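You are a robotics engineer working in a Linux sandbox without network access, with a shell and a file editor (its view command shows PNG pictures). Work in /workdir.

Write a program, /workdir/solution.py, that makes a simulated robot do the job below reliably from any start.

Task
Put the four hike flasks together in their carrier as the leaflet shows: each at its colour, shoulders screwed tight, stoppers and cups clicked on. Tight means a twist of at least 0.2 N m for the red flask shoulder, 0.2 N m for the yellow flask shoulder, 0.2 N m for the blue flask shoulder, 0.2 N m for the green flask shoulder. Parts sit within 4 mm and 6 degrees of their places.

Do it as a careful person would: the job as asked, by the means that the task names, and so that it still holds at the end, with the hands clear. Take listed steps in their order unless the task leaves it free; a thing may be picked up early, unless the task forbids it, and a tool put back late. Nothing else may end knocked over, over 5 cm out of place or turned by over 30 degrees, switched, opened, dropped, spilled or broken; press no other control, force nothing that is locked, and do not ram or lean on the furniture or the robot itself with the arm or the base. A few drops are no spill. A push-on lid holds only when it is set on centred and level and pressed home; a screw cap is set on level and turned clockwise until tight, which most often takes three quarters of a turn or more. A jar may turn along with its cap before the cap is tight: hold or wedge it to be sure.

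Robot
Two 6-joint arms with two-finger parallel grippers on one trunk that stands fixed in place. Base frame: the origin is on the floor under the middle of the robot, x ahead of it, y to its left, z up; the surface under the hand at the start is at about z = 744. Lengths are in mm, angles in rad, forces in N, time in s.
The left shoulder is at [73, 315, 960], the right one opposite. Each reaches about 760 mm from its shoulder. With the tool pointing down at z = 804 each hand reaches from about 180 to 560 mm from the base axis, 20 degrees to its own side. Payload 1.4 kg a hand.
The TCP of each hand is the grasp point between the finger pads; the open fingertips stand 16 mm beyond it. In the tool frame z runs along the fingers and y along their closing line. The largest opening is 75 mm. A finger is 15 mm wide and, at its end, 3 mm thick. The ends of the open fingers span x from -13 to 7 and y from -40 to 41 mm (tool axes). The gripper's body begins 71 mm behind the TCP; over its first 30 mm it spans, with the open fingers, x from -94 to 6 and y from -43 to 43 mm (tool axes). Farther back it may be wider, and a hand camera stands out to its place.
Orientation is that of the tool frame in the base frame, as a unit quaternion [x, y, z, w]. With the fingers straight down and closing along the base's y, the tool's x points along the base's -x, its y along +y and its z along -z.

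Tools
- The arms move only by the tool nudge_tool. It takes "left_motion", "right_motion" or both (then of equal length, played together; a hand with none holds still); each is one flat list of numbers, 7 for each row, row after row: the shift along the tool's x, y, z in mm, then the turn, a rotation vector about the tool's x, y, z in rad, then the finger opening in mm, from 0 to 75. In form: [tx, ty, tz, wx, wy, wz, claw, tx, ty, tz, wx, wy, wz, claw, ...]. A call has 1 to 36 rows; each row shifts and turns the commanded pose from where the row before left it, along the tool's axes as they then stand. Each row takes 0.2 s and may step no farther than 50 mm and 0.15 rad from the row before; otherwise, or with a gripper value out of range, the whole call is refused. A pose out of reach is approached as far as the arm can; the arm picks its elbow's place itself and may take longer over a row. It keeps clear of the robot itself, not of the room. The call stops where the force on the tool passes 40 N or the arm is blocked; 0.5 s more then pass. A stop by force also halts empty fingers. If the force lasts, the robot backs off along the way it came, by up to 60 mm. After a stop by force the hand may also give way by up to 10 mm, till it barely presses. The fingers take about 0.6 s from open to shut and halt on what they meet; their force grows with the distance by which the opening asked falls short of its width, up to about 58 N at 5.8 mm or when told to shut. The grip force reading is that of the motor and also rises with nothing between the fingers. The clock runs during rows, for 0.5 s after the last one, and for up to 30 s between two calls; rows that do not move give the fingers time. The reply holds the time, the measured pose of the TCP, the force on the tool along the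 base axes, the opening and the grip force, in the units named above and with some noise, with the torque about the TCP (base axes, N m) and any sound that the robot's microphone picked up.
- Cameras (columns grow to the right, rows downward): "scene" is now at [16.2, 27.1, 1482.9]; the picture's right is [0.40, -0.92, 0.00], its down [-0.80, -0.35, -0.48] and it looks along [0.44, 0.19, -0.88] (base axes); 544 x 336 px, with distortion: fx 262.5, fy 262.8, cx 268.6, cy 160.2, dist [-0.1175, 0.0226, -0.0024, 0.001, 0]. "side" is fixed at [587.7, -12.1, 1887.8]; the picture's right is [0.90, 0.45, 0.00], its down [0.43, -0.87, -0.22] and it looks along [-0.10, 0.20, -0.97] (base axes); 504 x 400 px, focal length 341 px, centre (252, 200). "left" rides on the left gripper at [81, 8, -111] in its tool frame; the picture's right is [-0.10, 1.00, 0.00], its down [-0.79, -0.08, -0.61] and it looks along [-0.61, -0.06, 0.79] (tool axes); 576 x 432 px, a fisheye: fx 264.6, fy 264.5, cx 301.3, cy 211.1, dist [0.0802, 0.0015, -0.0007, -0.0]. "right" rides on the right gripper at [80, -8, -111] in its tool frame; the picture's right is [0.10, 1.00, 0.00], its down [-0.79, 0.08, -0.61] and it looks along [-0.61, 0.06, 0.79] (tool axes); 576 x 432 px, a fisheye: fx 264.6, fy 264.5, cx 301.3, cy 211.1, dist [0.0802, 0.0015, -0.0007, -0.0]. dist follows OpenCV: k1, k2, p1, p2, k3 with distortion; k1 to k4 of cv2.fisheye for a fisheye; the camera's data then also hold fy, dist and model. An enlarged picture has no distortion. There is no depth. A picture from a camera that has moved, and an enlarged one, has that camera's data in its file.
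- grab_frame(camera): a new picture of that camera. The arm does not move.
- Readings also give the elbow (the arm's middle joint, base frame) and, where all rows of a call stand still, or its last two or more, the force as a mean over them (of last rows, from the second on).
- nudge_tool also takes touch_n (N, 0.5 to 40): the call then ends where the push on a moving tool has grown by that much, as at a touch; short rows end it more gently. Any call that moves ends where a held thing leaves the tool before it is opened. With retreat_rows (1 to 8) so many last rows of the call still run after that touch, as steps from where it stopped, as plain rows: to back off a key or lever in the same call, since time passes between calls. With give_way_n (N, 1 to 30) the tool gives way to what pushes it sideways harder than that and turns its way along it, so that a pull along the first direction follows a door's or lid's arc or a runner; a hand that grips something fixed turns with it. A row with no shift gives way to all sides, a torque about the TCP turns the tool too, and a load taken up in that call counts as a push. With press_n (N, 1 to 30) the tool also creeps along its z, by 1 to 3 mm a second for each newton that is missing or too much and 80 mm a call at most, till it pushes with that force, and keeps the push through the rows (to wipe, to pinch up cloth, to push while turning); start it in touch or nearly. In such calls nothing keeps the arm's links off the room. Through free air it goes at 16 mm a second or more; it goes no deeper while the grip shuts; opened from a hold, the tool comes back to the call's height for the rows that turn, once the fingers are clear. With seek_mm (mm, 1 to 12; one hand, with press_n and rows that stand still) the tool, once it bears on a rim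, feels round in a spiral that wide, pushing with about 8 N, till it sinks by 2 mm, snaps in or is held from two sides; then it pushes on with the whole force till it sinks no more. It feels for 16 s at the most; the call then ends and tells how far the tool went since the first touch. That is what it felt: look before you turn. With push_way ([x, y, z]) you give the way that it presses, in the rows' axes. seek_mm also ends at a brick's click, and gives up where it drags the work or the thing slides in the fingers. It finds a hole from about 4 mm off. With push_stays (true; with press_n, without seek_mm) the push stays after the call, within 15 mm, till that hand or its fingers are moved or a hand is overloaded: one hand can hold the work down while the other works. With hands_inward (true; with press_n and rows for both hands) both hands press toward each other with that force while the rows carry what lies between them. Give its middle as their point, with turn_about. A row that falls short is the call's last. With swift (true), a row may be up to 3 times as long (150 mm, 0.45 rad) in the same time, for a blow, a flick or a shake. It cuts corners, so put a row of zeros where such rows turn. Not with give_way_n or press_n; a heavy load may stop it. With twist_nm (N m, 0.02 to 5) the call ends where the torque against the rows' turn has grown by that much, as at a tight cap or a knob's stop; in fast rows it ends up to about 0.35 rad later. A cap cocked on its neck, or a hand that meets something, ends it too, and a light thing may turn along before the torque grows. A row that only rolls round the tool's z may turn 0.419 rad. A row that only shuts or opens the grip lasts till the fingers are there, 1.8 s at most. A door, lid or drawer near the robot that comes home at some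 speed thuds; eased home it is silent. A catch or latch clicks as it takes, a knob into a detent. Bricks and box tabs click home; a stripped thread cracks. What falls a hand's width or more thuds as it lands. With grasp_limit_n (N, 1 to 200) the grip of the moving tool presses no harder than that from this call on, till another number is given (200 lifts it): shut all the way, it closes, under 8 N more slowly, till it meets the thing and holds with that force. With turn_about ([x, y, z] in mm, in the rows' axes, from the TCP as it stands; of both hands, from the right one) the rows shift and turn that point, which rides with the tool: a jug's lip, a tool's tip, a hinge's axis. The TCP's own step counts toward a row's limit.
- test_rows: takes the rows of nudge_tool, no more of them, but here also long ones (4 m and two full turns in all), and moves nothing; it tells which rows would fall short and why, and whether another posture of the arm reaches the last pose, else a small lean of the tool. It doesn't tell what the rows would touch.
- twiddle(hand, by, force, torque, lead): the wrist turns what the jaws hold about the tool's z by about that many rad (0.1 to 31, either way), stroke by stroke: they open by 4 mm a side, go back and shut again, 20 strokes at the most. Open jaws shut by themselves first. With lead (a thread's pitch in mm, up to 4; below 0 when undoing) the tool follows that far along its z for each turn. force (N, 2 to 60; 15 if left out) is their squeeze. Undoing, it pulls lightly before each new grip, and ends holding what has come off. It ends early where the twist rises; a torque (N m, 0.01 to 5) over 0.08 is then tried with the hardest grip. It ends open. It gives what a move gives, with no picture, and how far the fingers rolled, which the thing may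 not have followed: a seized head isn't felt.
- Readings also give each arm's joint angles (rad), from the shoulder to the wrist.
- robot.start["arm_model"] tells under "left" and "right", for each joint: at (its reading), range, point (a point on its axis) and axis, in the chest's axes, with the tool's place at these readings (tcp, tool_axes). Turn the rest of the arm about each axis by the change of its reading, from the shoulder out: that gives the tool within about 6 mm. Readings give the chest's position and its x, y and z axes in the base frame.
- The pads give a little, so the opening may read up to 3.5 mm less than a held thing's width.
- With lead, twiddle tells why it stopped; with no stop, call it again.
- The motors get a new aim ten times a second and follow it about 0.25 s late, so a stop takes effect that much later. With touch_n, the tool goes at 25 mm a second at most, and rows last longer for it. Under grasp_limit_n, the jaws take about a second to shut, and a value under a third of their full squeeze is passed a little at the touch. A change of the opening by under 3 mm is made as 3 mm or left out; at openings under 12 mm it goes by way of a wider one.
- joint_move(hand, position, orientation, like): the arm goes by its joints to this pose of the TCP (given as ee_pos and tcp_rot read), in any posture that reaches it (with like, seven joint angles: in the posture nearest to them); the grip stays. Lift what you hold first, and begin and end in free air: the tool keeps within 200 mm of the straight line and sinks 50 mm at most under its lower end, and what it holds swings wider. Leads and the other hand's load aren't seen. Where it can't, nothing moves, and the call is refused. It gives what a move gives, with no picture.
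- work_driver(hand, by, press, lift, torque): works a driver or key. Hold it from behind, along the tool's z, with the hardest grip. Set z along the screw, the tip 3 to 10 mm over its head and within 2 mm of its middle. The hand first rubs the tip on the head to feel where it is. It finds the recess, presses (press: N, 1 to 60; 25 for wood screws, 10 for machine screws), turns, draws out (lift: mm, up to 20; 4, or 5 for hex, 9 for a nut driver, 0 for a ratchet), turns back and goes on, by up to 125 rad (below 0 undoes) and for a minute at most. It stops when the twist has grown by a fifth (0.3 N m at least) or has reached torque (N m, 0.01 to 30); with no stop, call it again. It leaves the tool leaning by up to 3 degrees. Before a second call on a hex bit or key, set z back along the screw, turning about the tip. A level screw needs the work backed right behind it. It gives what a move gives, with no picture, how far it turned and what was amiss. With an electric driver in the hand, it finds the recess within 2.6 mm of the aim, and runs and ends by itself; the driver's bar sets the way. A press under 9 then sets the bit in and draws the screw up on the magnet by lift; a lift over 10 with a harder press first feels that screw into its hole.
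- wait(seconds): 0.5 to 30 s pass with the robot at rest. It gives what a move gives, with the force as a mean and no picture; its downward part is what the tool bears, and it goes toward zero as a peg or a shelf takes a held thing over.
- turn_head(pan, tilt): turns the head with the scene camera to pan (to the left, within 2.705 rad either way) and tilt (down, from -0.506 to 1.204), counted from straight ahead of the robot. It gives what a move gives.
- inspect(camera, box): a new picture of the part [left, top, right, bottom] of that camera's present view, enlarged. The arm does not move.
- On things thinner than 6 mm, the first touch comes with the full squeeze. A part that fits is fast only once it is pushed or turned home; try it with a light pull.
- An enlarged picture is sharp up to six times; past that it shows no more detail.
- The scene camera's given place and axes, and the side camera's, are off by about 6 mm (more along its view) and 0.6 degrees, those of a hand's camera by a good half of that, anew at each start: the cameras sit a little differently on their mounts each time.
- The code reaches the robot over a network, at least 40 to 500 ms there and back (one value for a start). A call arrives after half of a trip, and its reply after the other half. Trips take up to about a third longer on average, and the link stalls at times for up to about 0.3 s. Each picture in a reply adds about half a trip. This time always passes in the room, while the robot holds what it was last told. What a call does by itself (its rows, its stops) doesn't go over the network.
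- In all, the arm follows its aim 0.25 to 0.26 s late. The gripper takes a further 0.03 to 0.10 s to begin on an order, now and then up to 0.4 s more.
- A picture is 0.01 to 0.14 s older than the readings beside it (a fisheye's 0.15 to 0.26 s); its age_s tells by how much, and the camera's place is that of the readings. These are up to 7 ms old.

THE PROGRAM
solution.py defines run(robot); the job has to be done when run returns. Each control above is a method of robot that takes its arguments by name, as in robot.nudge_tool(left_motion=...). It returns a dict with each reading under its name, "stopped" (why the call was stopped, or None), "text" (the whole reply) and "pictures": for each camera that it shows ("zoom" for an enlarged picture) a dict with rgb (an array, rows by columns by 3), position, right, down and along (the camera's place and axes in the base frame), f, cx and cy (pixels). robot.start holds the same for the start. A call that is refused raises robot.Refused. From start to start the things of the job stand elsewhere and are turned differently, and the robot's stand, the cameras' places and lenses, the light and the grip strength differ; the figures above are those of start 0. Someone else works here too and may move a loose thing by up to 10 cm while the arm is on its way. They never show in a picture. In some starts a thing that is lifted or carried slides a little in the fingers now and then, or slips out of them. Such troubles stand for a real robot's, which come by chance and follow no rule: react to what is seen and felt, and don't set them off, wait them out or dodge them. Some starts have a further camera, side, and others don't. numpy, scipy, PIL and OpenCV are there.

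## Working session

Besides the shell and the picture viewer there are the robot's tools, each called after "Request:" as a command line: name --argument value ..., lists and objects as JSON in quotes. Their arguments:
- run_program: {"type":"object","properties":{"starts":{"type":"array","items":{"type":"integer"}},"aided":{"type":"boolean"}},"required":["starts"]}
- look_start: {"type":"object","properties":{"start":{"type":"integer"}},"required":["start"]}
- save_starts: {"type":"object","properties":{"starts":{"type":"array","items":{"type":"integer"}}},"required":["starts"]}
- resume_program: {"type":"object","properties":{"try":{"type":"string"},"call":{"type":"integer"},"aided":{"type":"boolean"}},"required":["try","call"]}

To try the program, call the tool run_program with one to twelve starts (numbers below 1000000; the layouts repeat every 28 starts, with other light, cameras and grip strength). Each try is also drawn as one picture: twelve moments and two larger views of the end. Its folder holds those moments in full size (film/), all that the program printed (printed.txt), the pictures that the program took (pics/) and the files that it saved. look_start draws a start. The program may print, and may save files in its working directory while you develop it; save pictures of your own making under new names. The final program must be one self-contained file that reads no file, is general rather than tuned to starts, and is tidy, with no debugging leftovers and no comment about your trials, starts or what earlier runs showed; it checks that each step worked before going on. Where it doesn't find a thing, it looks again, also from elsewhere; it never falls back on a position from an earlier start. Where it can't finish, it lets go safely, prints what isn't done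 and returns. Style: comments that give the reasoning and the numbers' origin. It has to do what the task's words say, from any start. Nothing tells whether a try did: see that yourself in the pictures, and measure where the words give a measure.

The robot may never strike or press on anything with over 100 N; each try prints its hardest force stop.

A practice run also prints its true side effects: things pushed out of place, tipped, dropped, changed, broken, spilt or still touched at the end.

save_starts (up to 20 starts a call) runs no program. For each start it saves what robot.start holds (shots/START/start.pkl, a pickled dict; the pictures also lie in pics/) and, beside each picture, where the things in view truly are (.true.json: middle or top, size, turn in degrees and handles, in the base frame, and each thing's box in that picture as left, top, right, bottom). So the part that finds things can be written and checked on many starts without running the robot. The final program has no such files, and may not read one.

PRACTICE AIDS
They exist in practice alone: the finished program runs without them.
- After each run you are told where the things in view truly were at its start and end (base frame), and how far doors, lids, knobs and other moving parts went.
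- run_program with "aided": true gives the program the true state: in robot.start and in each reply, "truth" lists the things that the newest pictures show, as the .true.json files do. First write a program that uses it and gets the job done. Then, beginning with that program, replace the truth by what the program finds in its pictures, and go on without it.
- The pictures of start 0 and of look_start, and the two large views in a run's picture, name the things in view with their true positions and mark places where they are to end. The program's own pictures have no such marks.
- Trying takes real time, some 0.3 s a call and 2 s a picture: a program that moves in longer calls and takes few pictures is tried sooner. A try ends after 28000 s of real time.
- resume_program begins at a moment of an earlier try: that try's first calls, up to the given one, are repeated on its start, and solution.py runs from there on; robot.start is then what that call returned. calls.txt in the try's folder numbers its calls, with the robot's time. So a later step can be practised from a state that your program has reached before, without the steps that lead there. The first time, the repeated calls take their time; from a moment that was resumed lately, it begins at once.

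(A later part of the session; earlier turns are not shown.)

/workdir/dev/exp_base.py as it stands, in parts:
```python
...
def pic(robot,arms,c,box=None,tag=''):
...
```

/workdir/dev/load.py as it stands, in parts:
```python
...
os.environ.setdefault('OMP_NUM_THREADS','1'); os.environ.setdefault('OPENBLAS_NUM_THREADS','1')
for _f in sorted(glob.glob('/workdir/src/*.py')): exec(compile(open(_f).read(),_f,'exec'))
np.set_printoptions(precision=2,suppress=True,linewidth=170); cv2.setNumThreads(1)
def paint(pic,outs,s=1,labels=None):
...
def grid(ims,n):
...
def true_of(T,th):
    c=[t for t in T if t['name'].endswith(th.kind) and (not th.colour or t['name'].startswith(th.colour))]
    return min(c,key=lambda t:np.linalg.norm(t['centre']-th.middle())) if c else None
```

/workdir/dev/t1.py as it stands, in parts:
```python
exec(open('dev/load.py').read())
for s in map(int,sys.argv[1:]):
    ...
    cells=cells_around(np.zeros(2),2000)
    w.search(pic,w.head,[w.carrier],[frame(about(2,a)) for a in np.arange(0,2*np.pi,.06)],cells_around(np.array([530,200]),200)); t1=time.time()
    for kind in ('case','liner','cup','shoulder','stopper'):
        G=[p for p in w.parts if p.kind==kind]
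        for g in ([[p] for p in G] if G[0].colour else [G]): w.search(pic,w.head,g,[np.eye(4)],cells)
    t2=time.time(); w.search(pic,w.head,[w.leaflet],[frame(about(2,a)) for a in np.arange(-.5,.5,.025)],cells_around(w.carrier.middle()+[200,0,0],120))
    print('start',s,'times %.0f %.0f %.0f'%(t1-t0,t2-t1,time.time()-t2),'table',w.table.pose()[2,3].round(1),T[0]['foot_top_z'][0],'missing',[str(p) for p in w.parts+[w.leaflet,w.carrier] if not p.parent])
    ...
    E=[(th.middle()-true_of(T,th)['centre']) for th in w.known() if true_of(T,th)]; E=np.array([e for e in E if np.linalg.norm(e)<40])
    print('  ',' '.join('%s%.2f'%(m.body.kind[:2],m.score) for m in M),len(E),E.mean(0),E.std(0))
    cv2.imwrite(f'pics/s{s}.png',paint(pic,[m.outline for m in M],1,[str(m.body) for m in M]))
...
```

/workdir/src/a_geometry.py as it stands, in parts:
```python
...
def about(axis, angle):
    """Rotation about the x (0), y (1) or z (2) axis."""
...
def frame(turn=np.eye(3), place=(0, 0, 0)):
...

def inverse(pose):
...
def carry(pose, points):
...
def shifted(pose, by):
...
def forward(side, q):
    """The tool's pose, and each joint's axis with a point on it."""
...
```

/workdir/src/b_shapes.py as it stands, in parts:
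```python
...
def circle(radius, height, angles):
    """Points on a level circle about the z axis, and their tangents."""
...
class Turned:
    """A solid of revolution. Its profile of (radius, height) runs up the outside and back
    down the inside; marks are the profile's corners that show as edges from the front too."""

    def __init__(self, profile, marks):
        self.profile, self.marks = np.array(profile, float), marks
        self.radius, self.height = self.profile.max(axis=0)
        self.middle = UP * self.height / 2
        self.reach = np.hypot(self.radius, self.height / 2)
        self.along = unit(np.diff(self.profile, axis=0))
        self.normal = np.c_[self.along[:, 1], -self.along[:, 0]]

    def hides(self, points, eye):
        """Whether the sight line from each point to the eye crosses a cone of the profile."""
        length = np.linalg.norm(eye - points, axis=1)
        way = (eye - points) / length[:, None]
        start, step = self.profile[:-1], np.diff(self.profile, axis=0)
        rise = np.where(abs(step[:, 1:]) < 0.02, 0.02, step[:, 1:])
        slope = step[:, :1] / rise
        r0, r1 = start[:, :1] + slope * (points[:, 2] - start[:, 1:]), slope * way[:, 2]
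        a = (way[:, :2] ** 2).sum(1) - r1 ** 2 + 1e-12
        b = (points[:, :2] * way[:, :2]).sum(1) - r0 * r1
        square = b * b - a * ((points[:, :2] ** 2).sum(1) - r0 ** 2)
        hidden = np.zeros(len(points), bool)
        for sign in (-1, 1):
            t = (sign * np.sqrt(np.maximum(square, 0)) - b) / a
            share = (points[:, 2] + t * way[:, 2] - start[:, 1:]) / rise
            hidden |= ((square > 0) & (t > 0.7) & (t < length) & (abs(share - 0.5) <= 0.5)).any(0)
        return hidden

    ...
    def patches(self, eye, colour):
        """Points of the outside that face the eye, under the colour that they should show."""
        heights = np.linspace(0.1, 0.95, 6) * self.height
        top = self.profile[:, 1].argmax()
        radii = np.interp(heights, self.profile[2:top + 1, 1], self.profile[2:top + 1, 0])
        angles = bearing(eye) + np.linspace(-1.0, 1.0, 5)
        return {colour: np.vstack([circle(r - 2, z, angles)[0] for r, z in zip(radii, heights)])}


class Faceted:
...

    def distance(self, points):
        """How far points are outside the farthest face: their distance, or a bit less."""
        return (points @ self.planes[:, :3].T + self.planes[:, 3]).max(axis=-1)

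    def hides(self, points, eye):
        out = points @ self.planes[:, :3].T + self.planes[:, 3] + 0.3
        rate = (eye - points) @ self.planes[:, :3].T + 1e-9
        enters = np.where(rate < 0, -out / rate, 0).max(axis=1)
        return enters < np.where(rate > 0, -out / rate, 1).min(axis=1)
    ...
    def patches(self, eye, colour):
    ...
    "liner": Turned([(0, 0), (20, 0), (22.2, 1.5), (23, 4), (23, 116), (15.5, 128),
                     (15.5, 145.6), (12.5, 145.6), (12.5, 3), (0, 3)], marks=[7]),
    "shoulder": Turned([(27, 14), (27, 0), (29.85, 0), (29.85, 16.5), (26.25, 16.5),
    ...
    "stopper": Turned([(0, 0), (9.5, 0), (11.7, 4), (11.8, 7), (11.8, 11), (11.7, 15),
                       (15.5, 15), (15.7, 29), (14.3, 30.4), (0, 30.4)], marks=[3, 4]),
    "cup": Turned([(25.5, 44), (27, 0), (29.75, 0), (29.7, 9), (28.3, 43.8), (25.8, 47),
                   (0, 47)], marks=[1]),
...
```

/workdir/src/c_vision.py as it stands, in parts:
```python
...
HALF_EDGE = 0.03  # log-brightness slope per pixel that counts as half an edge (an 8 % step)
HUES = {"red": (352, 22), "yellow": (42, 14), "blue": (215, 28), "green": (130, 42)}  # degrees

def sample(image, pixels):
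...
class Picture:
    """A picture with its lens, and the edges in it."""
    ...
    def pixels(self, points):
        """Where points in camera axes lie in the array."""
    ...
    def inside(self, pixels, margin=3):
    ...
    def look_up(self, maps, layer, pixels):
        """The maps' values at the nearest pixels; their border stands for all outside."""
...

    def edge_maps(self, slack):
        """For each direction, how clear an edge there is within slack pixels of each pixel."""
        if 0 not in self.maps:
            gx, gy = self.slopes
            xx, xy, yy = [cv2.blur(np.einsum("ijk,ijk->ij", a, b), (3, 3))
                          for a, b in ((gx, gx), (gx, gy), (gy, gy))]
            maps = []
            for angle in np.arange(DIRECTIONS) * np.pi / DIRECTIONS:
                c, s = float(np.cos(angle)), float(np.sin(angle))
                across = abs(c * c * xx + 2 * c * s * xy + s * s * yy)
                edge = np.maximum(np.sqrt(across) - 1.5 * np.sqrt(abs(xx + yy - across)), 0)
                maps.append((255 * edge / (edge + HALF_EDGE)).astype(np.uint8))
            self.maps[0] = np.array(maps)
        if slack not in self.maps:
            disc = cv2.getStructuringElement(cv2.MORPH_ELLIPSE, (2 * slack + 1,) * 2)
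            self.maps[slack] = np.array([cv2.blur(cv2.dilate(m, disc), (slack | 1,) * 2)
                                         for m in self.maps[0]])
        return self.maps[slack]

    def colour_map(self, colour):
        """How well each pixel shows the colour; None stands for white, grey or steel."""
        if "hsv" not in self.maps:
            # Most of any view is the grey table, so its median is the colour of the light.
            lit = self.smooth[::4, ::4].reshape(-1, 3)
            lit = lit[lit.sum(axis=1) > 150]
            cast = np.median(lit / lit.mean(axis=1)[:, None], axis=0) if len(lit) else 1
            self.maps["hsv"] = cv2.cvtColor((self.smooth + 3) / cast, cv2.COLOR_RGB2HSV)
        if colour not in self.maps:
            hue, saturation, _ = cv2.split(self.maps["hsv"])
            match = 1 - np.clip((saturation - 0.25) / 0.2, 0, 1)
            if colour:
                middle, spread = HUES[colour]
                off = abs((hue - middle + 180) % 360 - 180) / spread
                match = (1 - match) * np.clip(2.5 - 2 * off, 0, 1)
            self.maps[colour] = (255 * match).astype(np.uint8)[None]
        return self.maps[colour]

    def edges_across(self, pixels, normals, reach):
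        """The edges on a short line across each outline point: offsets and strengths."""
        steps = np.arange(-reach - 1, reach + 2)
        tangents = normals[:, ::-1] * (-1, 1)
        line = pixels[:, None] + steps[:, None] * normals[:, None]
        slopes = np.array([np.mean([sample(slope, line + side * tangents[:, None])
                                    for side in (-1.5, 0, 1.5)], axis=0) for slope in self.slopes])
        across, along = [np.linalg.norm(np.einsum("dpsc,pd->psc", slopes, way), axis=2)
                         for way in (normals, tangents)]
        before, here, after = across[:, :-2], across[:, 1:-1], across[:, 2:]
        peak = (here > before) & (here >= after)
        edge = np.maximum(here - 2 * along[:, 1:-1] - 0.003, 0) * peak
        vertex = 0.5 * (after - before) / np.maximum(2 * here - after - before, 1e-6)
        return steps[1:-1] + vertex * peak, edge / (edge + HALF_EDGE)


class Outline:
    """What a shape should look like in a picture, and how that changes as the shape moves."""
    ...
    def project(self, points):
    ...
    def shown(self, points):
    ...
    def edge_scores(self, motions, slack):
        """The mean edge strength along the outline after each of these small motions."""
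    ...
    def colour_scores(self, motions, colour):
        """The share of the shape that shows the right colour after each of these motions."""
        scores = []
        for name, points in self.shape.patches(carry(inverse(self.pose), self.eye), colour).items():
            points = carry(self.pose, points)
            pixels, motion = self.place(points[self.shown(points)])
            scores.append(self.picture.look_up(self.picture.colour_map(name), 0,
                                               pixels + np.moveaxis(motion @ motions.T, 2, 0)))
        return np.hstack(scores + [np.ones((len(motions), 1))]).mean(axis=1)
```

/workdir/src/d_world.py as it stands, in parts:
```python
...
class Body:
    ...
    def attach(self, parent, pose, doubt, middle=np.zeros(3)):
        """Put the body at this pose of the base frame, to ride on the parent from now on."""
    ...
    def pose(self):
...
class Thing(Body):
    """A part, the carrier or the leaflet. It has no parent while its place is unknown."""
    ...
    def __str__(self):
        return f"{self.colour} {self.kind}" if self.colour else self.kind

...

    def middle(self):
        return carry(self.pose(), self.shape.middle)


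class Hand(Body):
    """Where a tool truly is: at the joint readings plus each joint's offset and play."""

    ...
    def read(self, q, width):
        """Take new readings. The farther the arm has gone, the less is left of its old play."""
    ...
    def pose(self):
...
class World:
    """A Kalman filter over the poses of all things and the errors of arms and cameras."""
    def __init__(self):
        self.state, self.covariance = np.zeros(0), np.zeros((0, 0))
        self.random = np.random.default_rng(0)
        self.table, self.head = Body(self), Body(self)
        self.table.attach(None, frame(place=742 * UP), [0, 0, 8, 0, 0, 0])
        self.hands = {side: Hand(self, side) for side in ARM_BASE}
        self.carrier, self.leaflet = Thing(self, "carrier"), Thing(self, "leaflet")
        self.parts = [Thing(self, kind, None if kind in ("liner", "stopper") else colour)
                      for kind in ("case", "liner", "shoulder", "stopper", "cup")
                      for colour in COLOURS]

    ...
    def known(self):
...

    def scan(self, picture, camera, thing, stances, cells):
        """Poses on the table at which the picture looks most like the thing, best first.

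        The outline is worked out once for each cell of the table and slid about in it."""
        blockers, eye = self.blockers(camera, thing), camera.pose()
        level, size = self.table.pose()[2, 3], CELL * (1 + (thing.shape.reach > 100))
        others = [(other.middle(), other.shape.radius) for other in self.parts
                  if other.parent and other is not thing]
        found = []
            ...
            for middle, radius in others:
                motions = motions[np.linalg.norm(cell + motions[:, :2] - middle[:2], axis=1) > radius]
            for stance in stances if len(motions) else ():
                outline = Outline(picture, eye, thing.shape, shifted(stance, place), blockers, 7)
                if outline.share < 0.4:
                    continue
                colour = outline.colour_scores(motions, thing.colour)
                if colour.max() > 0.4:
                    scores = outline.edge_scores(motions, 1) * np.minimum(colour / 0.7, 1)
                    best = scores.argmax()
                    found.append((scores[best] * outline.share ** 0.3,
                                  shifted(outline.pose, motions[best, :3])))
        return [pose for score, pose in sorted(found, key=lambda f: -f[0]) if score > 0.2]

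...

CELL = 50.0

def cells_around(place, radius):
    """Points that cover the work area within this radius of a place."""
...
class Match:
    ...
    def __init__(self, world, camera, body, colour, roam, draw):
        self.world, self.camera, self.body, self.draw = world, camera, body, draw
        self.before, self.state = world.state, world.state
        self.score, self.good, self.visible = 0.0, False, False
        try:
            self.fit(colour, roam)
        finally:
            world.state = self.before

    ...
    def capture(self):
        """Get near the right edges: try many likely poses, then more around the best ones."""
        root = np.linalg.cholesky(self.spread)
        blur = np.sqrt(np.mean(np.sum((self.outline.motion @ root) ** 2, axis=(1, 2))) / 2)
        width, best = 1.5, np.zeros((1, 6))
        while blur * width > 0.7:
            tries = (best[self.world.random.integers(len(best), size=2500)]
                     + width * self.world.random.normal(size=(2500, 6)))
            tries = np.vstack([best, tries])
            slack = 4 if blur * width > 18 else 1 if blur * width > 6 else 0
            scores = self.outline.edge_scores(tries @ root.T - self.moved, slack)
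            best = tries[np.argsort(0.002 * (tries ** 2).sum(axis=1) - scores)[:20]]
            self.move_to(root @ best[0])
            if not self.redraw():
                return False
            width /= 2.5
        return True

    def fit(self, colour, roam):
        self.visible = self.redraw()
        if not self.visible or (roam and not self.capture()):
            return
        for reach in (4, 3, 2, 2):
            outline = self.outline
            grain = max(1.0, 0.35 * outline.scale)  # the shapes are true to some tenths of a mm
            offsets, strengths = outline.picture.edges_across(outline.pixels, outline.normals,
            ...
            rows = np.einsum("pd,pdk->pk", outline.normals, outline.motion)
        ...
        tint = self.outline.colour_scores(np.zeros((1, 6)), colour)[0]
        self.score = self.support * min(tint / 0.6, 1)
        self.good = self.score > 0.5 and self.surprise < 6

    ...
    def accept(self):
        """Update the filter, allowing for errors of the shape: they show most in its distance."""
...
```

View /workdir/pics/m.png

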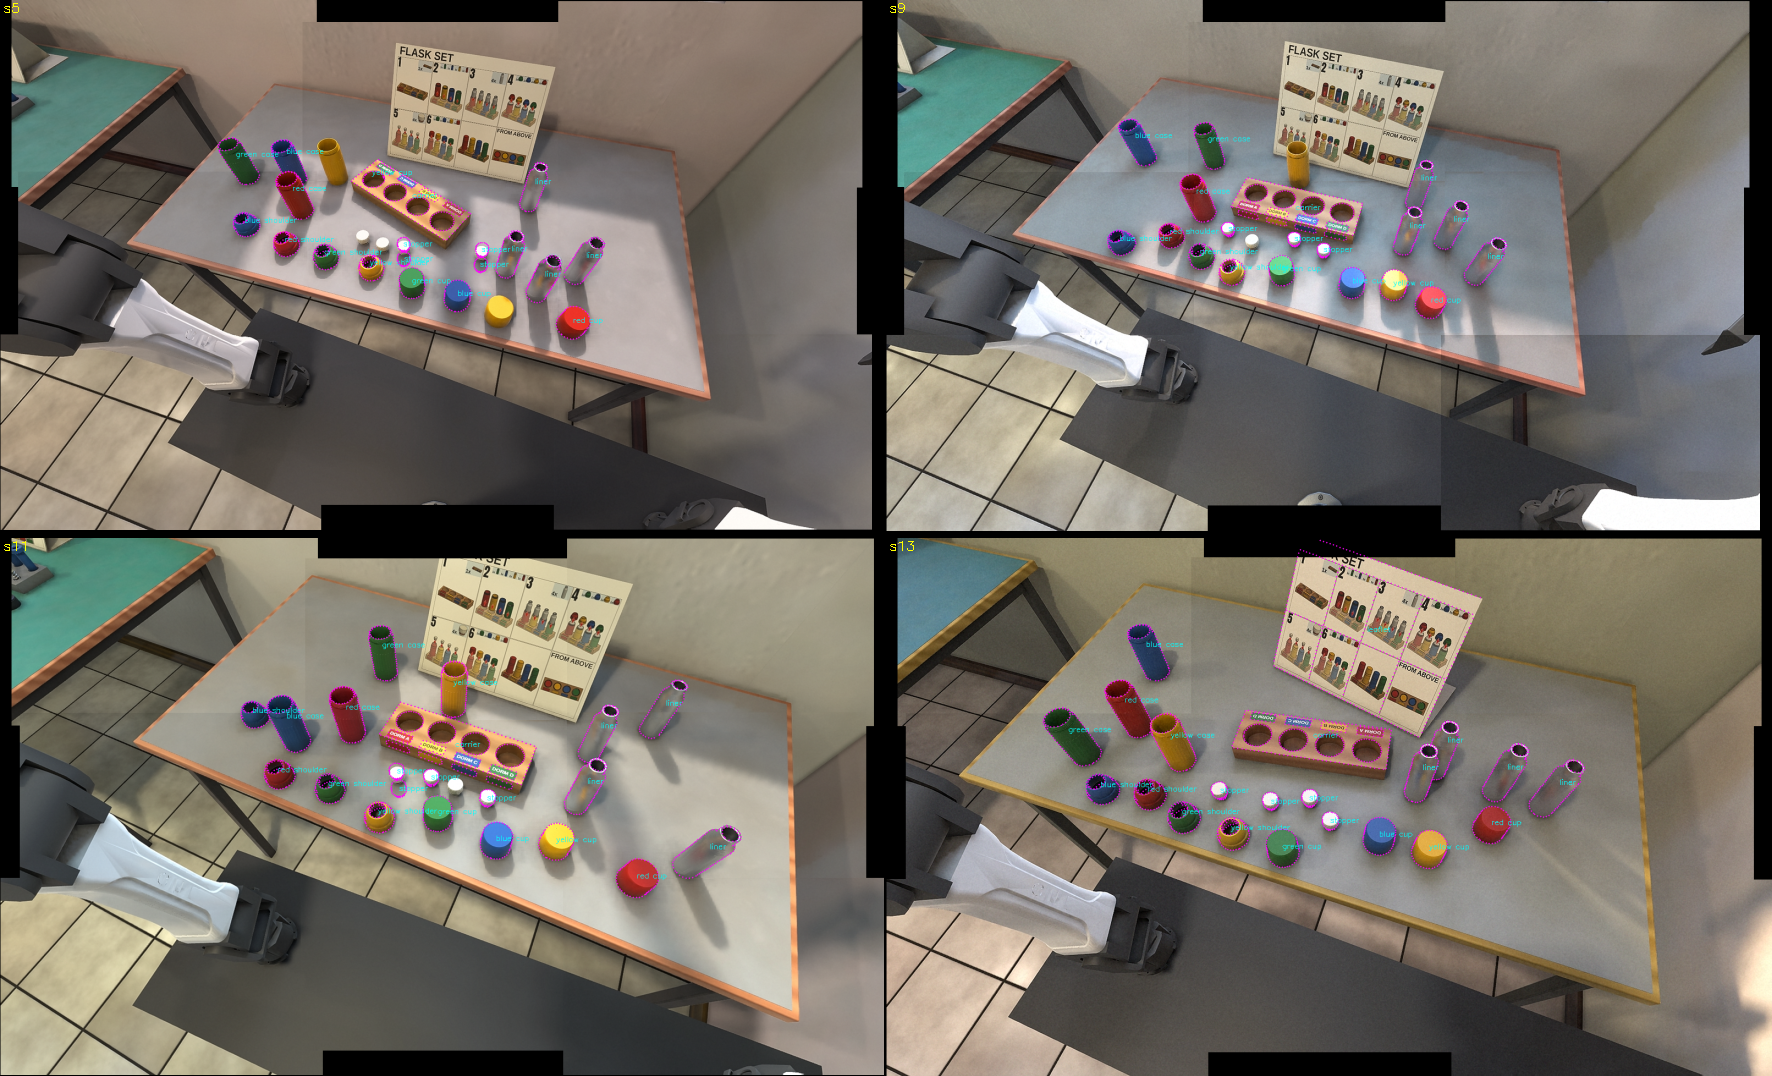

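```bash
cd /workdir && cat > dev/ed.py <<'EOF'
import glob
def sub(a,b,n=1):
    hit=[f for f in sorted(glob.glob('/workdir/src/*.py')) if a in open(f).read()]
    assert len(hit)==1,(len(hit),a[:80]); s=open(hit[0]).read(); assert n==0 or s.count(a)==n,(s.count(a),a[:80]); open(hit[0],'w').write(s.replace(a,b))
def between(a,z,b):
    """replace from the start of a up to (not including) z"""
    hit=[f for f in sorted(glob.glob('/workdir/src/*.py')) if a in open(f).read()]
    assert len(hit)==1,(len(hit),a[:80]); s=open(hit[0]).read(); assert s.count(a)==1,a; i=s.index(a); j=s.index(z,i+len(a)) if z else len(s); open(hit[0],'w').write(s[:i]+b+s[j:])
EOF
python - <<'EOF'
exec(open('dev/ed.py').read())
between("    def edge_maps(self, slack):","    def edges_across",'''    def edge_maps(self, slack):
        """For each direction, how clear an edge there is within slack pixels of each pixel."""
        if "ridges" not in self.maps:
            gx, gy = self.slopes
            xx, xy, yy = [cv2.blur(np.einsum("ijk,ijk->ij", a, b), (3, 3))
                          for a, b in ((gx, gx), (gx, gy), (gy, gy))]
            edge, angle = np.sqrt(np.hypot(xx - yy, 2 * xy)), np.arctan2(2 * xy, xx - yy) / 2
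            # Only an edge's crest counts, or strong edges would match from far off.
            here = np.dstack(np.meshgrid(*map(np.arange, self.size.astype(np.float32))))
            across = np.dstack([np.cos(angle), np.sin(angle)])
            crest = edge >= np.maximum(sample(edge, here + across), sample(edge, here - across))
            edge = 255 * crest * edge ** 2 / (edge ** 2 + (0.6 * HALF_EDGE) ** 2)
            layer = angle * (DIRECTIONS / np.pi)
            self.maps["ridges"] = [
                (edge * np.clip(1.7 - abs((layer - k + 6) % DIRECTIONS - 6), 0, 1)).astype(np.uint8)
                for k in range(DIRECTIONS)]
        if slack not in self.maps:
            disc = cv2.getStructuringElement(cv2.MORPH_ELLIPSE, (2 * slack + 1,) * 2)
            self.maps[slack] = np.array([cv2.blur(cv2.dilate(ridges, disc), (slack | 1,) * 2)
                                         for ridges in self.maps["ridges"]])
        return self.maps[slack]

    def colour_map(self, colour):
        """How well each pixel shows the colour."""
        if "hsv" not in self.maps:
            # Most of any view is the grey table, so its median is the colour of the light.
            lit = self.smooth[::4, ::4].reshape(-1, 3)
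            lit = lit[lit.sum(axis=1) > 150]
            cast = np.median(lit / lit.mean(axis=1)[:, None], axis=0) if len(lit) else 1
            self.maps["hsv"] = cv2.cvtColor((self.smooth + 3) / cast, cv2.COLOR_RGB2HSV)
        if colour not in self.maps:
            hue, saturation, value = cv2.split(self.maps["hsv"])
            match = 1 - np.clip((saturation - 0.25) / 0.2, 0, 1)
            if colour in HUES:
                middle, spread = HUES[colour]
                off = abs((hue - middle + 180) % 360 - 180) / spread
                match = (1 - match) * np.clip(3 - 2 * off, 0, 1)
            elif colour == "white":  # no darker than what is around it, unlike its own shadow
                around = cv2.blur(value, (int(0.09 * self.f),) * 2)
                match *= np.clip((value / around - 0.85) / 0.15, 0, 1)
            self.maps[colour] = (255 * match).astype(np.uint8)[None]
        return self.maps[colour]

''')
sub("slack = 4 if blur * width > 18 else 1 if blur * width > 6 else 0","slack = 5 if blur * width > 15 else 2")
sub("outline.edge_scores(motions, 1)","outline.edge_scores(motions, 2)")
sub('''    def hides(self, points, eye):
        """Whether the sight''','''    def distance(self, points):
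        """How far points are from the cylinder around the shape."""
        out = np.hypot(points[..., 0], points[..., 1]) - self.radius
        over = abs(points[..., 2] - self.height / 2) - self.height / 2
        return np.where(np.minimum(out, over) > 0, np.hypot(out, over), np.maximum(out, over))

    def hides(self, points, eye):
        """Whether the sight''')
sub('''        return f"{self.colour} {self.kind}" if self.colour else self.kind''','''        return f"{self.colour} {self.kind}" if self.colour in COLOURS else self.kind''')
sub('''Thing(self, kind, None if kind in ("liner", "stopper") else colour)''','''Thing(self, kind, {"liner": "steel", "stopper": "white"}.get(kind, colour))''')
sub('''    def middle(self):
        return carry(self.pose(), self.shape.middle)
''','''    def middle(self):
        return carry(self.pose(), self.shape.middle)

    def distance(self, points):
        return self.shape.distance(carry(inverse(self.pose()), points))
''')
between("    def scan(self","CELL = 50.0",'''    def room(self, points, but=None):
        """How far each point is from the nearest known thing."""
        distances = [thing.distance(points) for thing in self.known() if thing is not but]
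        return np.min(distances + [np.full(points.shape[:-1], np.inf)], axis=0)

    def scan(self, picture, camera, thing, stances, cells):
        """Poses on the table at which the picture looks most like the thing, best first.

        The outline is worked out once for each cell of the table and slid about in it."""
        blockers, eye, shape = self.blockers(camera, thing), camera.pose(), thing.shape
        places = np.c_[cells, np.full(len(cells), self.table.pose()[2, 3])]
        found = []
        for place, seen in zip(places, carry(inverse(eye), places + shape.middle)):
            if seen[2] < 30 or not picture.inside(picture.pixels(seen), -20):
                continue
            count = int(np.clip(CELL * picture.f / np.linalg.norm(seen) / 2.5, 8, 40))
            slides = ((np.arange(count) + 0.5) / count - 0.5) * CELL
            motions = np.array(box(slides, slides, *[[0]] * 4))
            for stance in stances:
                outline = Outline(picture, eye, shape, shifted(stance, place), blockers, 7)
                if outline.share < 0.4:
                    continue
                colour = outline.colour_scores(motions, thing.colour)
                likely, colour = motions[colour > 0.35], colour[colour > 0.35]
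                if len(likely):
                    scores = outline.edge_scores(likely, 2) * np.minimum(colour / 0.8, 1)
                    found.append((scores.max() * outline.share ** 0.3,
                                  shifted(outline.pose, likely[scores.argmax(), :3])))
        return [pose for score, pose in sorted(found, key=lambda f: -f[0])[:60] if score > 0.2]

    def search(self, picture, camera, things, stances, cells):
        """Find these like things in the picture, among the cells of the table."""
        poses = self.scan(picture, camera, things[0], stances, cells)
        for thing in things:
            def trial(pose):
                thing.put(self.table, pose, [50, 50, 0, 0, 0, 0.3])
                return self.match(picture, camera, thing, roam=False)
            free = [pose for pose in poses if self.room(carry(pose, thing.shape.middle), thing) > 9]
            match = trial(max(free[:7], key=lambda pose: trial(pose).score)) if free else None
            if match and match.good:
                match.accept()
            else:
                thing.parent = None


''')
sub("self.score = self.support * min(tint / 0.6, 1)","self.score = self.support * min(tint / 0.7, 1)")
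s=open('dev/t1.py').read()
l="w.search(pic,w.head,[w.leaflet],[frame(about(2,a)) for a in np.arange(-.5,.5,.025)],cells_around(w.carrier.middle()+[200,0,0],120))"
s=s.replace("; "+l,"").replace("; t1=time.time()","; "+l+"; t1=time.time()").replace("if G[0].colour else","if G[0].colour in COLOURS else")
open('dev/t1.py','w').write(s)
s=open('dev/load.py').read().replace("not th.colour or","th.colour not in COLOURS or"); open('dev/load.py','w').write(s)
EOF
python dev/t1.py 7 1 2 4 5 6 > /tmp/o1 & python dev/t1.py 8 9 10 11 12 13 > /tmp/o2; wait; cat /tmp/o1 /tmp/o2 | cut -c1-165
```

```text
start 7 times 16 12 0 table 736.2 735.0 missing []
   ca0.95 le0.88 ca0.92 ca0.84 ca0.93 ca0.89 li0.76 li0.79 li0.69 li0.56 sh0.66 sh0.69 sh0.69 sh0.72 st0.79 st0.69 st0.65 st0.63 cu0.98 cu0.94 cu1.00 cu0.88 16 [8.21
start 1 times 17 13 0 table 735.8 732.0 missing []
   ca0.98 le0.90 ca0.95 ca0.84 ca0.87 ca0.85 li0.86 li0.78 li0.77 li0.65 sh0.77 sh0.73 sh0.69 sh0.65 st0.91 st0.88 st0.86 st0.52 cu1.00 cu0.95 cu0.98 cu0.90 16 [-0.6
start 2 times 19 10 0 table 745.6 747.0 missing []
   ca0.97 le0.85 ca0.89 ca0.75 ca0.92 ca0.86 li0.89 li0.89 li0.78 li0.77 sh0.73 sh0.83 sh0.82 sh0.70 st0.69 st0.64 st0.61 st0.59 cu0.95 cu1.00 cu0.98 cu0.98 16 [-2.2
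start 4 times 11 11 0 table 738.6 745.0 missing []
   ca0.97 le0.89 ca0.89 ca0.74 ca0.89 ca0.89 li0.90 li0.00 li0.87 li0.87 sh0.72 sh0.84 sh0.78 sh0.69 st0.83 st0.78 st0.80 st0.75 cu0.89 cu1.00 cu0.87 cu0.90 15 [-3.2
start 5 times 15 12 0 table 744.0 739.0 missing []
   ca0.95 le0.89 ca0.90 ca0.77 ca0.88 ca0.94 li0.75 li0.73 li0.61 li0.53 sh0.69 sh0.71 sh0.77 sh0.70 st0.64 st0.61 st0.57 st0.51 cu0.90 cu0.86 cu0.95 cu1.00 16 [-4.2
start 6 times 17 13 0 table 739.4 735.0 missing []
   ca0.96 le0.82 ca0.82 ca0.87 ca0.89 ca0.87 li0.75 li0.70 li0.70 li0.64 sh0.63 sh0.66 sh0.70 sh0.64 st0.86 st0.69 st0.58 st0.56 cu0.95 cu0.98 cu0.95 cu0.95 16 [1.97
start 8 times 16 13 0 table 744.0 746.0 missing []
   ca0.96 le0.89 ca0.86 ca0.87 ca0.87 ca0.86 li0.79 li0.68 li0.65 li0.60 sh0.73 sh0.73 sh0.74 sh0.62 st1.00 st0.98 st0.95 st0.84 cu1.00 cu0.98 cu0.98 cu0.86 16 [ 0.6
start 9 times 16 13 0 table 739.5 749.0 missing []
   ca0.96 le0.89 ca0.89 ca0.73 ca0.95 ca0.91 li0.84 li0.80 li0.76 li0.54 sh0.76 sh0.65 sh0.79 sh0.65 st0.86 st0.66 st0.60 st0.57 cu0.93 cu0.95 cu0.95 cu0.92 14 [ 0.1
start 10 times 17 10 0 table 742.8 737.0 missing []
   ca0.99 le0.88 ca0.88 ca0.84 ca0.89 ca0.89 li0.83 li0.67 li0.72 li0.68 sh0.75 sh0.65 sh0.74 sh0.68 st0.89 st0.84 st0.82 st0.76 cu0.97 cu0.98 cu0.98 cu0.95 16 [-5.8
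start 11 times 11 10 0 table 744.2 741.0 missing []
   ca0.95 le0.84 ca0.90 ca0.74 ca0.88 ca0.87 li0.82 li0.79 li0.72 li0.68 sh0.70 sh0.67 sh0.78 sh0.71 st0.63 st0.55 st0.55 st0.52 cu0.98 cu0.92 cu0.94 cu0.96 16 [0.18
start 12 times 17 13 0 table 737.8 741.0 missing []
   ca0.96 le0.84 ca0.92 ca0.84 ca0.91 ca0.88 li0.84 li0.79 li0.72 li0.60 sh0.61 sh0.76 sh0.69 sh0.65 st0.95 st0.84 st0.72 st0.63 cu0.92 cu0.96 cu0.94 cu0.94 16 [-3.3
start 13 times 16 13 0 table 738.5 735.0 missing []
   ca0.93 le0.86 ca0.94 ca0.81 ca0.90 ca0.92 li0.88 li0.87 li0.82 li0.82 sh0.69 sh0.74 sh0.73 sh0.62 st0.66 st0.61 st0.58 st0.57 cu0.96 cu1.00 cu0.91 cu0.96 16 [-4.2
```

```bash
cd /workdir && python - <<'EOF'
import cv2,numpy as np
ims=[cv2.resize(cv2.imread(f'pics/s{s}.png')[250:560,500:1100],None,fx=1.5,fy=1.5,interpolation=cv2.INTER_CUBIC) for s in (4,9,5,11)]
cv2.imwrite('pics/m.png',np.vstack([np.hstack(ims[:2]),np.hstack(ims[2:])]))
EOF
```

```text
(no output)
```

View /workdir/pics/m.png

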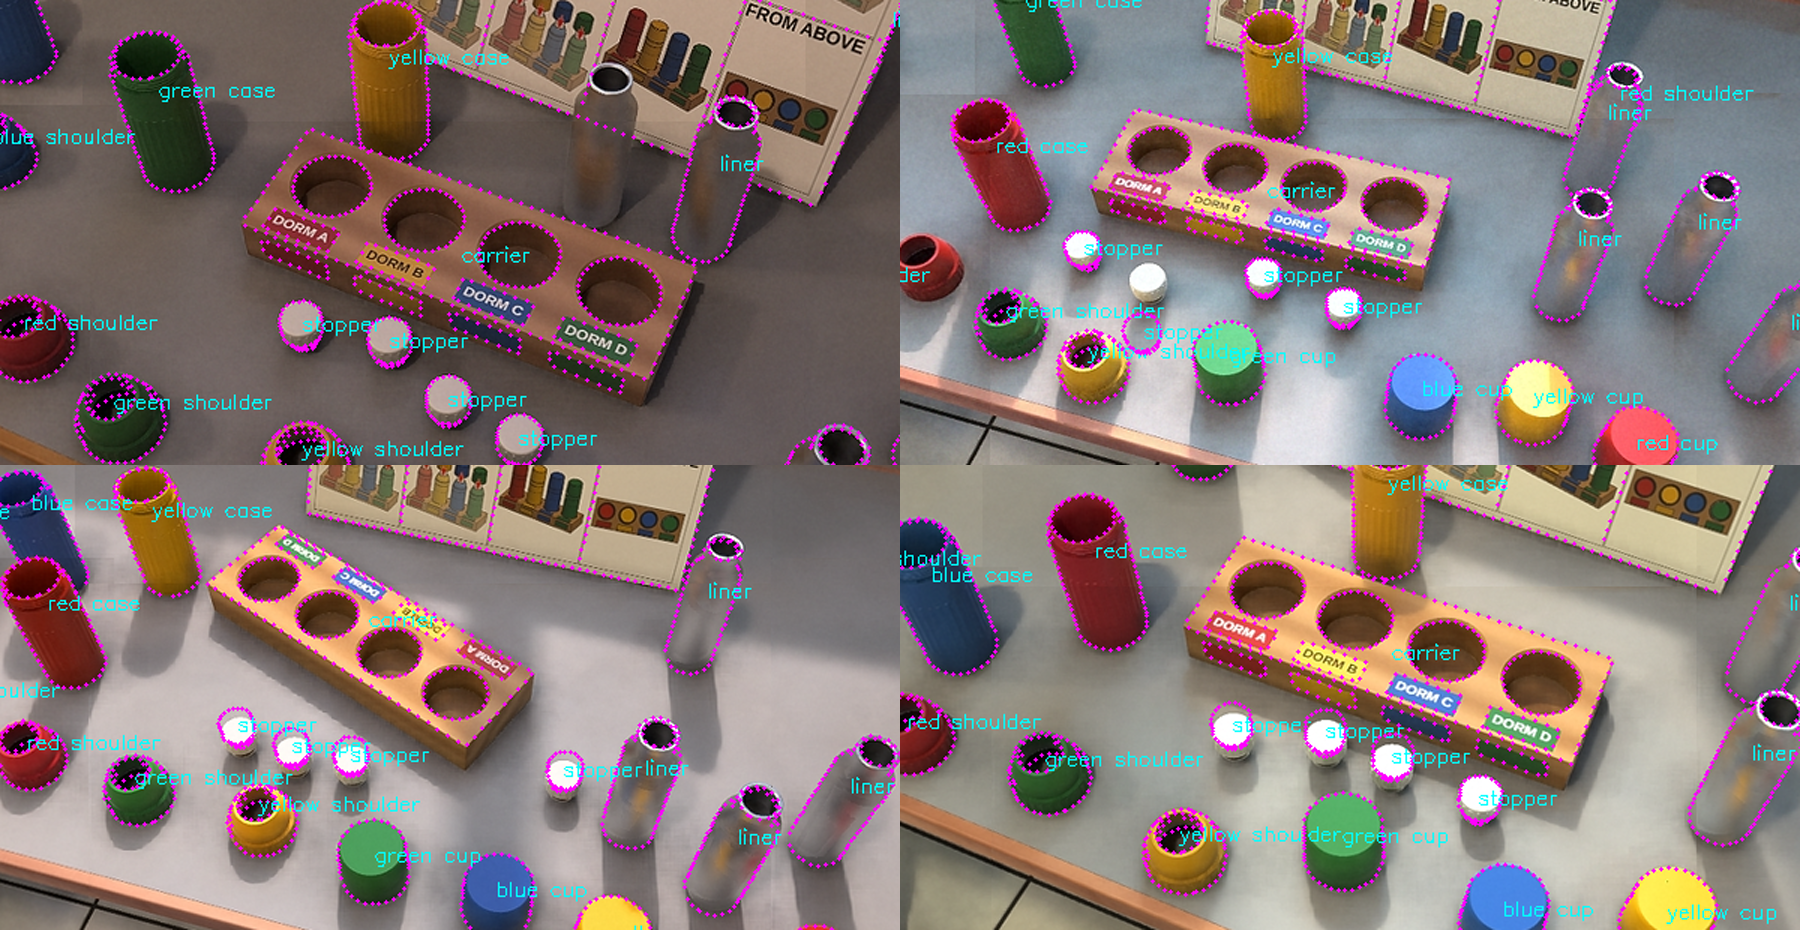

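```bash
cd /workdir && python - <<'EOF'
exec(open('dev/ed.py').read())
sub('''    down the inside; marks are the profile's corners that show as edges from the front too."""

    def __init__(self, profile, marks):
        self.profile, self.marks = np.array(profile, float), marks''','''    down the inside; marks are the profile's corners that show as edges from the front too,
    and top is how the middle of its top looks, where that tells it from other things."""

    def __init__(self, profile, marks, top=None):
        self.profile, self.marks, self.top = np.array(profile, float), marks, top''')
sub('''        return {colour: np.vstack([circle(r - 2, z, angles)[0] for r, z in zip(radii, heights)])}''','''        found = {colour: np.vstack([circle(r - 2, z, angles)[0] for r, z in zip(radii, heights)])}
        if self.top and eye[2] - self.height > 0.2 * np.hypot(eye[0], eye[1]):
            found[self.top] = circle(7, self.height, np.arange(6.0))[0]
        return found''')
sub("(12.5, 3), (0, 3)], marks=[7]),","(12.5, 3), (0, 3)], marks=[7], top=\"dark\"),")
sub("(0, 30.4)], marks=[3, 4]),","(0, 30.4)],\n                      marks=[3, 4, 8], top=\"white\"),")
sub('{"liner": "steel", "stopper": "white"}.get(kind, colour)','"grey" if kind in ("liner", "stopper") else colour')
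between('''            elif colour == "white":''','''            self.maps[colour] =''','''            elif colour != "grey":
                light = value / cv2.blur(value, (int(0.12 * self.f),) * 2)
                match = (match * np.clip((light - 0.9) / 0.12, 0, 1) if colour == "white"
                         else np.clip((1 - light) / 0.25, 0, 1))
''')
between('''        scores = []
        for name, points in self.shape.patches''',None,'''        patches = self.shape.patches(carry(inverse(self.pose), self.eye), colour)
        scores = []
        for name, points in patches.items():
            points = carry(self.pose, points)
            pixels, motion = self.place(points[self.shown(points)])
            if len(pixels) > 2:
                pixels = pixels + np.moveaxis(motion @ motions.T, 2, 0)
                scores.append(self.picture.look_up(self.picture.colour_map(name), 0, pixels).mean(1))
        return np.mean(scores, axis=0) if scores else np.full(len(motions), 0.5 if patches else 1)


''')
sub("match = trial(max(free[:7], key=lambda pose: trial(pose).score)) if free else None","match = trial(max(free[:8], key=lambda pose: trial(pose).rank)) if free else None")
sub("self.score, self.good, self.visible = 0.0, False, False","self.score, self.rank, self.good, self.visible = 0.0, 0.0, False, False")
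sub("        self.good = self.score > 0.5","        self.rank = self.support * tint * self.outline.share ** 0.5  # to choose between places\n        self.good = self.score > 0.5")
s=open('dev/t1.py').read()
s=s.replace("""    print('  ',' '.join('%s%.2f'%(m.body.kind[:2],m.score) for m in M),len(E),E.mean(0),E.std(0))""","""    print('  ',' '.join('%s%.0f'%(m.body.kind[:2],m.rank*100) for m in M),len(E),E.std(0))
    H={}
    for m in M:
        o=m.outline
        for c,P in o.shape.patches(carry(inverse(o.pose),o.eye),m.body.colour).items():
            if c in COLOURS+('grey',):
                h=sample(pic.maps['hsv'],o.project(carry(o.pose,P)).round()[None])[0]; h[:,0]=(h[:,0]+60)%360-60; H.setdefault(c,[]).append(np.median(h,0))
    print('  ',*['%s h%d..%d s%.2f..%.2f'%(c[:3],np.min(v,0)[0],np.max(v,0)[0],np.min(v,0)[1],np.max(v,0)[1]) for c,v in H.items()])""")
open('dev/t1.py','w').write(s)
EOF
python dev/t1.py 7 1 2 4 5 6 > /tmp/o1 & python dev/t1.py 8 9 10 11 12 13 > /tmp/o2; wait; cat /tmp/o1 /tmp/o2 | grep -v 'missing \[\]' | cut -c1-165
```

```text
   ca73 le88 ca92 ca83 ca92 ca82 li76 li75 li71 li57 sh65 sh69 sh67 sh64 st86 st81 st78 st77 cu98 cu94 cu100 cu61 16 [2.06 1.39 0.54]
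   red h-7..-1 s0.65..0.73 yel h39..64 s0.47..0.86 blu h216..220 s0.58..0.70 gre h119..145 s0.42..0.49 gre h43..227 s0.04..0.12
   ca90 le88 ca93 ca79 ca88 ca67 li87 li79 li82 li65 sh76 sh73 sh69 sh55 st83 st77 st75 st77 cu100 cu95 cu97 cu72 16 [4.05 2.35 0.65]
   red h-1..3 s0.64..0.71 yel h42..43 s0.66..0.80 blu h219..221 s0.60..0.66 gre h125..133 s0.39..0.46 gre h46..217 s0.02..0.09
   ca95 le78 ca89 ca75 ca92 ca82 li89 li89 li78 li76 sh73 sh73 sh82 sh67 st78 st66 st69 st68 cu95 cu100 cu95 cu83 16 [5.34 2.57 0.52]
   red h-8..0 s0.65..0.72 yel h40..44 s0.65..0.83 blu h215..219 s0.58..0.65 gre h117..147 s0.44..0.47 gre h58..203 s0.08..0.11
   ca91 le87 ca89 ca73 ca90 ca71 li90 li87 li88 li72 sh72 sh84 sh78 sh48 st83 st78 st73 st74 cu89 cu100 cu85 cu62 16 [0.93 1.54 0.47]
   red h-6..6 s0.58..0.70 yel h41..44 s0.55..0.77 blu h216..219 s0.58..0.61 gre h121..144 s0.40..0.42 gre h39..210 s0.04..0.13
   ca72 le89 ca90 ca76 ca74 ca93 li75 li71 li67 li61 sh69 sh71 sh77 sh62 st71 st66 st63 st56 cu90 cu86 cu90 cu75 16 [1.58 2.18 0.81]
   red h-2..7 s0.50..0.77 yel h39..59 s0.50..0.88 blu h218..222 s0.56..0.67 gre h119..129 s0.37..0.48 gre h43..222 s0.07..0.16
   ca94 le79 ca82 ca82 ca82 ca70 li73 li70 li70 li64 sh63 sh66 sh69 sh54 st72 st68 st63 st62 cu97 cu98 cu93 cu74 16 [2.08 1.01 0.34]
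   red h-9..4 s0.66..0.71 yel h37..42 s0.69..0.75 blu h213..218 s0.59..0.63 gre h115..128 s0.43..0.45 gre h44..216 s0.04..0.08
   ca91 le87 ca87 ca86 ca82 ca64 li78 li65 li65 li60 sh73 sh75 sh74 sh46 st78 st81 st74 st76 cu100 cu98 cu93 cu59 16 [4.   1.52 0.4 ]
   red h-7..0 s0.65..0.68 yel h37..41 s0.69..0.75 blu h216..220 s0.57..0.63 gre h114..122 s0.38..0.42 gre h29..220 s0.01..0.07
   ca85 le88 ca90 ca78 ca95 ca78 li82 li79 li75 li70 sh72 sh65 sh79 sh45 st72 st69 st72 st58 cu95 cu95 cu91 cu63 16 [2.35 1.86 0.5 ]
   red h-8..2 s0.53..0.68 yel h38..51 s0.45..0.77 blu h218..220 s0.57..0.63 gre h119..161 s0.38..0.42 gre h44..220 s0.07..0.15
   ca97 le87 ca88 ca84 ca88 ca64 li82 li68 li66 li68 sh73 sh64 sh74 sh55 st83 st83 st75 st73 cu98 cu98 cu95 cu73 16 [2.16 1.55 0.55]
   red h0..8 s0.67..0.81 yel h41..45 s0.76..0.85 blu h219..222 s0.61..0.65 gre h124..126 s0.41..0.46 gre h29..223 s0.02..0.08
   ca89 le83 ca90 ca74 ca88 ca74 li82 li78 li71 li66 sh70 sh67 sh76 sh57 st62 st58 st55 st52 cu98 cu92 cu93 cu75 16 [0.56 1.3  0.47]
   red h-4..2 s0.63..0.71 yel h37..57 s0.51..0.81 blu h217..220 s0.60..0.62 gre h117..136 s0.44..0.45 gre h83..221 s0.04..0.08
   ca94 le82 ca92 ca82 ca84 ca78 li74 li80 li70 li67 sh62 sh76 sh69 sh54 st74 st74 st71 st69 cu92 cu96 cu91 cu73 16 [2.97 1.31 0.54]
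   red h-6..4 s0.64..0.73 yel h39..44 s0.75..0.81 blu h217..223 s0.61..0.67 gre h119..136 s0.44..0.46 gre h65..211 s0.03..0.08
   ca81 le85 ca91 ca81 ca90 ca78 li88 li87 li82 li72 sh68 sh74 sh75 sh43 st83 st73 st74 st69 cu96 cu100 cu90 cu65 16 [0.46 1.17 0.56]
   red h-15..5 s0.55..0.71 yel h37..43 s0.49..0.79 blu h219..221 s0.54..0.61 gre h120..141 s0.34..0.43 gre h29..234 s0.02..0.08
```

```bash
cd /workdir && python - <<'EOF'
exec(open('dev/ed.py').read())
sub('{"red": (352, 22), "yellow": (42, 14), "blue": (215, 28), "green": (130, 42)}','{"red": (357, 15), "yellow": (49, 16), "blue": (219, 20), "green": (133, 32)}')
sub("(saturation - 0.25) / 0.2","(saturation - 0.18) / 0.13")
EOF
cat > dev/t2.py <<'EOF'
exec(open('dev/load.py').read())
def restore(s,L):
    w=World(); pic=Picture([l['pic'] for l in L if l['tag']=='tile'][0]); w.head.attach(None,pic.pose_read,HEAD_MOUNT)
    w.state,w.covariance,B=pickle.load(open(f'dev/w{s}.pkl','rb'))
    for t,(a,b,c) in zip([w.carrier,w.leaflet]+w.parts,B): t.local,t.pivot,t.parent=a,b,w.table if c else None
    return w
for s in map(int,sys.argv[1:]):
    L=[l for l in pickle.load(open(f'runs/018_start{s}/log.pkl','rb')) if l['kind']=='pic']; T=L[0]['truth']; w=restore(s,L); ims=[]; txt=[]; FI=[]; t0=time.time(); bad=[]
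    for l in [l for l in L if l['tag']=='cal']:
        pic=Picture(l['pic']); h=w.hands[l['cam']]; h.read(l['q'][h.side],75)
        if not h.camera.parent: h.camera.attach(h,h.pose()@inverse(forward(h.side,h.q)[0])@pic.pose_read,HAND_MOUNT)
        M=[]
        for th in w.known():
            if th is w.leaflet: continue
            m=w.match(pic,h.camera,th)
            if m.good: m.accept()
            if m.visible: M.append(m)
        txt.append('%d/%d(%.1f)'%(sum(m.good for m in M),len(M),max([m.surprise for m in M if m.good]+[0]))); bad+=['%s%.2f/%.1f'%(m.body.kind[:2],m.score,m.outline.share) for m in M if not m.good]
        ims.append(paint(pic,[m.outline for m in M],1,['%.2f'%m.score for m in M])); FI.append((l['pic'],h))
    E=np.array([(th.middle()-true_of(T,th)['centre']) for th in w.known() if true_of(T,th)]); E=E[np.linalg.norm(E,axis=1)<30]
    print(s,'%.0fs'%(time.time()-t0),*txt,E.mean(0).round(1),E.std(0).round(1),*bad[:6]); cv2.imwrite(f'pics/c{s}.png',grid(ims,3))
    pickle.dump([(p,inverse(h.pose())@h.camera.pose(),h.side,np.sqrt(np.diag(w.covariance))[h.camera.entries]) for p,h in FI],open(f'/tmp/f{s}.pkl','wb'))
EOF
python dev/t2.py 7 1 2 4 5 6 > /tmp/o1 & python dev/t2.py 8 9 10 11 12 13 > /tmp/o2; wait; cat /tmp/o1 /tmp/o2
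```

```text
7 5s 4/19(5.7) 1/17(3.9) 5/16(5.3) 2/17(5.6) 15/17(5.6) 15/17(5.8) 12/17(5.5) 5/6(4.3) 7/8(5.6) [-1.1  4.4 -7.9] [1.5 2.  0.5] ca0.48/0.9 ca0.69/1.0 li0.18/1.0 li0.13/1.0 li0.35/0.7 sh0.83/0.9
1 6s 19/19(6.0) 15/17(5.4) 17/17(5.9) 17/20(6.0) 13/17(6.0) 19/20(4.7) 21/21(4.4) 10/12(5.5) 5/12(5.9) [-8.3 12.7 -9.6] [2.6 2.7 0.6] ca0.33/0.9 sh0.00/0.3 ca0.90/1.0 li0.85/0.5 li0.86/0.5 ca0.92/1.0
2 3s 7/18(5.6) 6/16(5.0) 11/15(5.4) 19/19(5.7) 12/19(5.0) 14/18(5.0) 18/21(6.0) 6/10(5.7) 6/12(4.2) [  6.5 -16.6  -3.4] [13.3  5.8  0.6] ca0.37/0.8 ca0.00/0.2 li0.52/1.0 sh0.64/1.0 sh0.57/0.9 sh0.14/0.4
4 3s 18/18(4.4) 10/15(6.0) 17/18(4.2) 18/19(5.7) 18/19(4.6) 15/18(5.6) 19/20(4.9) 7/7(4.7) 8/8(5.1) [ -9.1  10.3 -16.9] [4.9 3.4 0.5] ca0.07/0.6 ca0.13/0.6 li0.72/1.0 st0.39/1.0 cu0.68/0.4 li0.49/1.0
5 3s 14/19(4.6) 2/15(4.1) 9/17(5.9) 1/20(3.4) 14/17(4.6) 14/18(5.2) 19/20(5.1) 7/9(5.8) 5/11(5.7) [10.2 -6.3  5.7] [11.2  4.5  0.8] ca0.00/0.2 ca0.00/0.0 li0.67/1.0 sh0.45/0.8 st0.49/0.8 ca0.05/0.7
6 3s 4/20(5.2) 2/17(4.3) 4/18(5.9) 3/20(4.7) 15/17(5.8) 16/19(6.0) 18/20(5.3) 8/9(5.3) 5/12(5.4) [  4.9 -11.7   4.7] [14.8  6.9  0.4] ca0.04/0.3 ca0.00/0.2 li0.50/0.8 li0.17/1.0 li0.13/1.0 li0.12/0.6
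8 5s 17/18(5.4) 12/16(5.8) 15/15(6.0) 19/21(5.3) 12/17(3.8) 17/19(5.9) 16/19(3.7) 7/9(5.2) 6/9(4.9) [-1.4  3.2  5.2] [1.8 2.6 0.4] li0.68/0.7 ca0.11/0.5 ca0.91/0.6 li0.63/1.0 st0.01/1.0 ca0.93/1.0
9 5s 16/18(5.0) 11/13(5.6) 18/18(4.9) 18/19(5.4) 14/18(5.5) 14/20(5.5) 18/19(5.2) 8/8(5.7) 5/11(4.1) [ 11.4 -11.6   3.1] [8.8 4.7 0.5] sh0.74/0.8 sh0.85/1.0 ca0.22/0.9 ca0.00/0.8 ca0.80/0.9 ca0.89/1.0
10 3s 6/19(5.8) 3/17(5.9) 9/16(5.3) 1/20(2.8) 17/19(5.5) 19/20(4.6) 20/21(5.8) 13/14(4.2) 8/10(5.3) [ 1.4 20.6 -0.2] [10.4  3.3  0.4] ca0.08/0.4 ca0.00/0.1 li0.21/1.0 li0.36/0.7 li0.67/1.0 li0.20/1.0
11 3s 3/19(4.8) 1/15(4.4) 2/17(3.2) 16/19(5.8) 16/18(5.6) 20/20(5.6) 20/21(4.2) 10/10(5.6) 9/12(5.2) [ 8.   9.1 -4.4] [4.1 3.3 0.5] ca0.47/0.6 li0.71/1.0 li0.80/1.0 li0.74/1.0 li0.00/0.2 sh0.64/0.9
12 3s 18/19(5.9) 8/18(4.2) 13/15(4.4) 17/19(5.3) 19/20(5.7) 17/20(6.0) 19/19(5.8) 10/10(6.0) 5/10(5.8) [-9.9 -9.9 -6.5] [8.3 3.6 0.5] li0.64/1.0 ca0.82/0.7 ca0.30/1.0 ca0.47/0.8 ca0.38/1.0 li0.69/1.0
13 3s 20/20(5.9) 10/14(5.3) 15/18(5.2) 14/19(5.4) 13/16(5.2) 1/20(5.7) 2/19(5.6) 5/9(4.5) 0/10(0.0) [-12.3  -0.1  -2.4] [4.3 1.9 0.6] ca0.28/1.0 ca0.48/0.5 li0.49/0.7 st0.00/0.6 sh0.57/0.9 sh0.23/0.8
```

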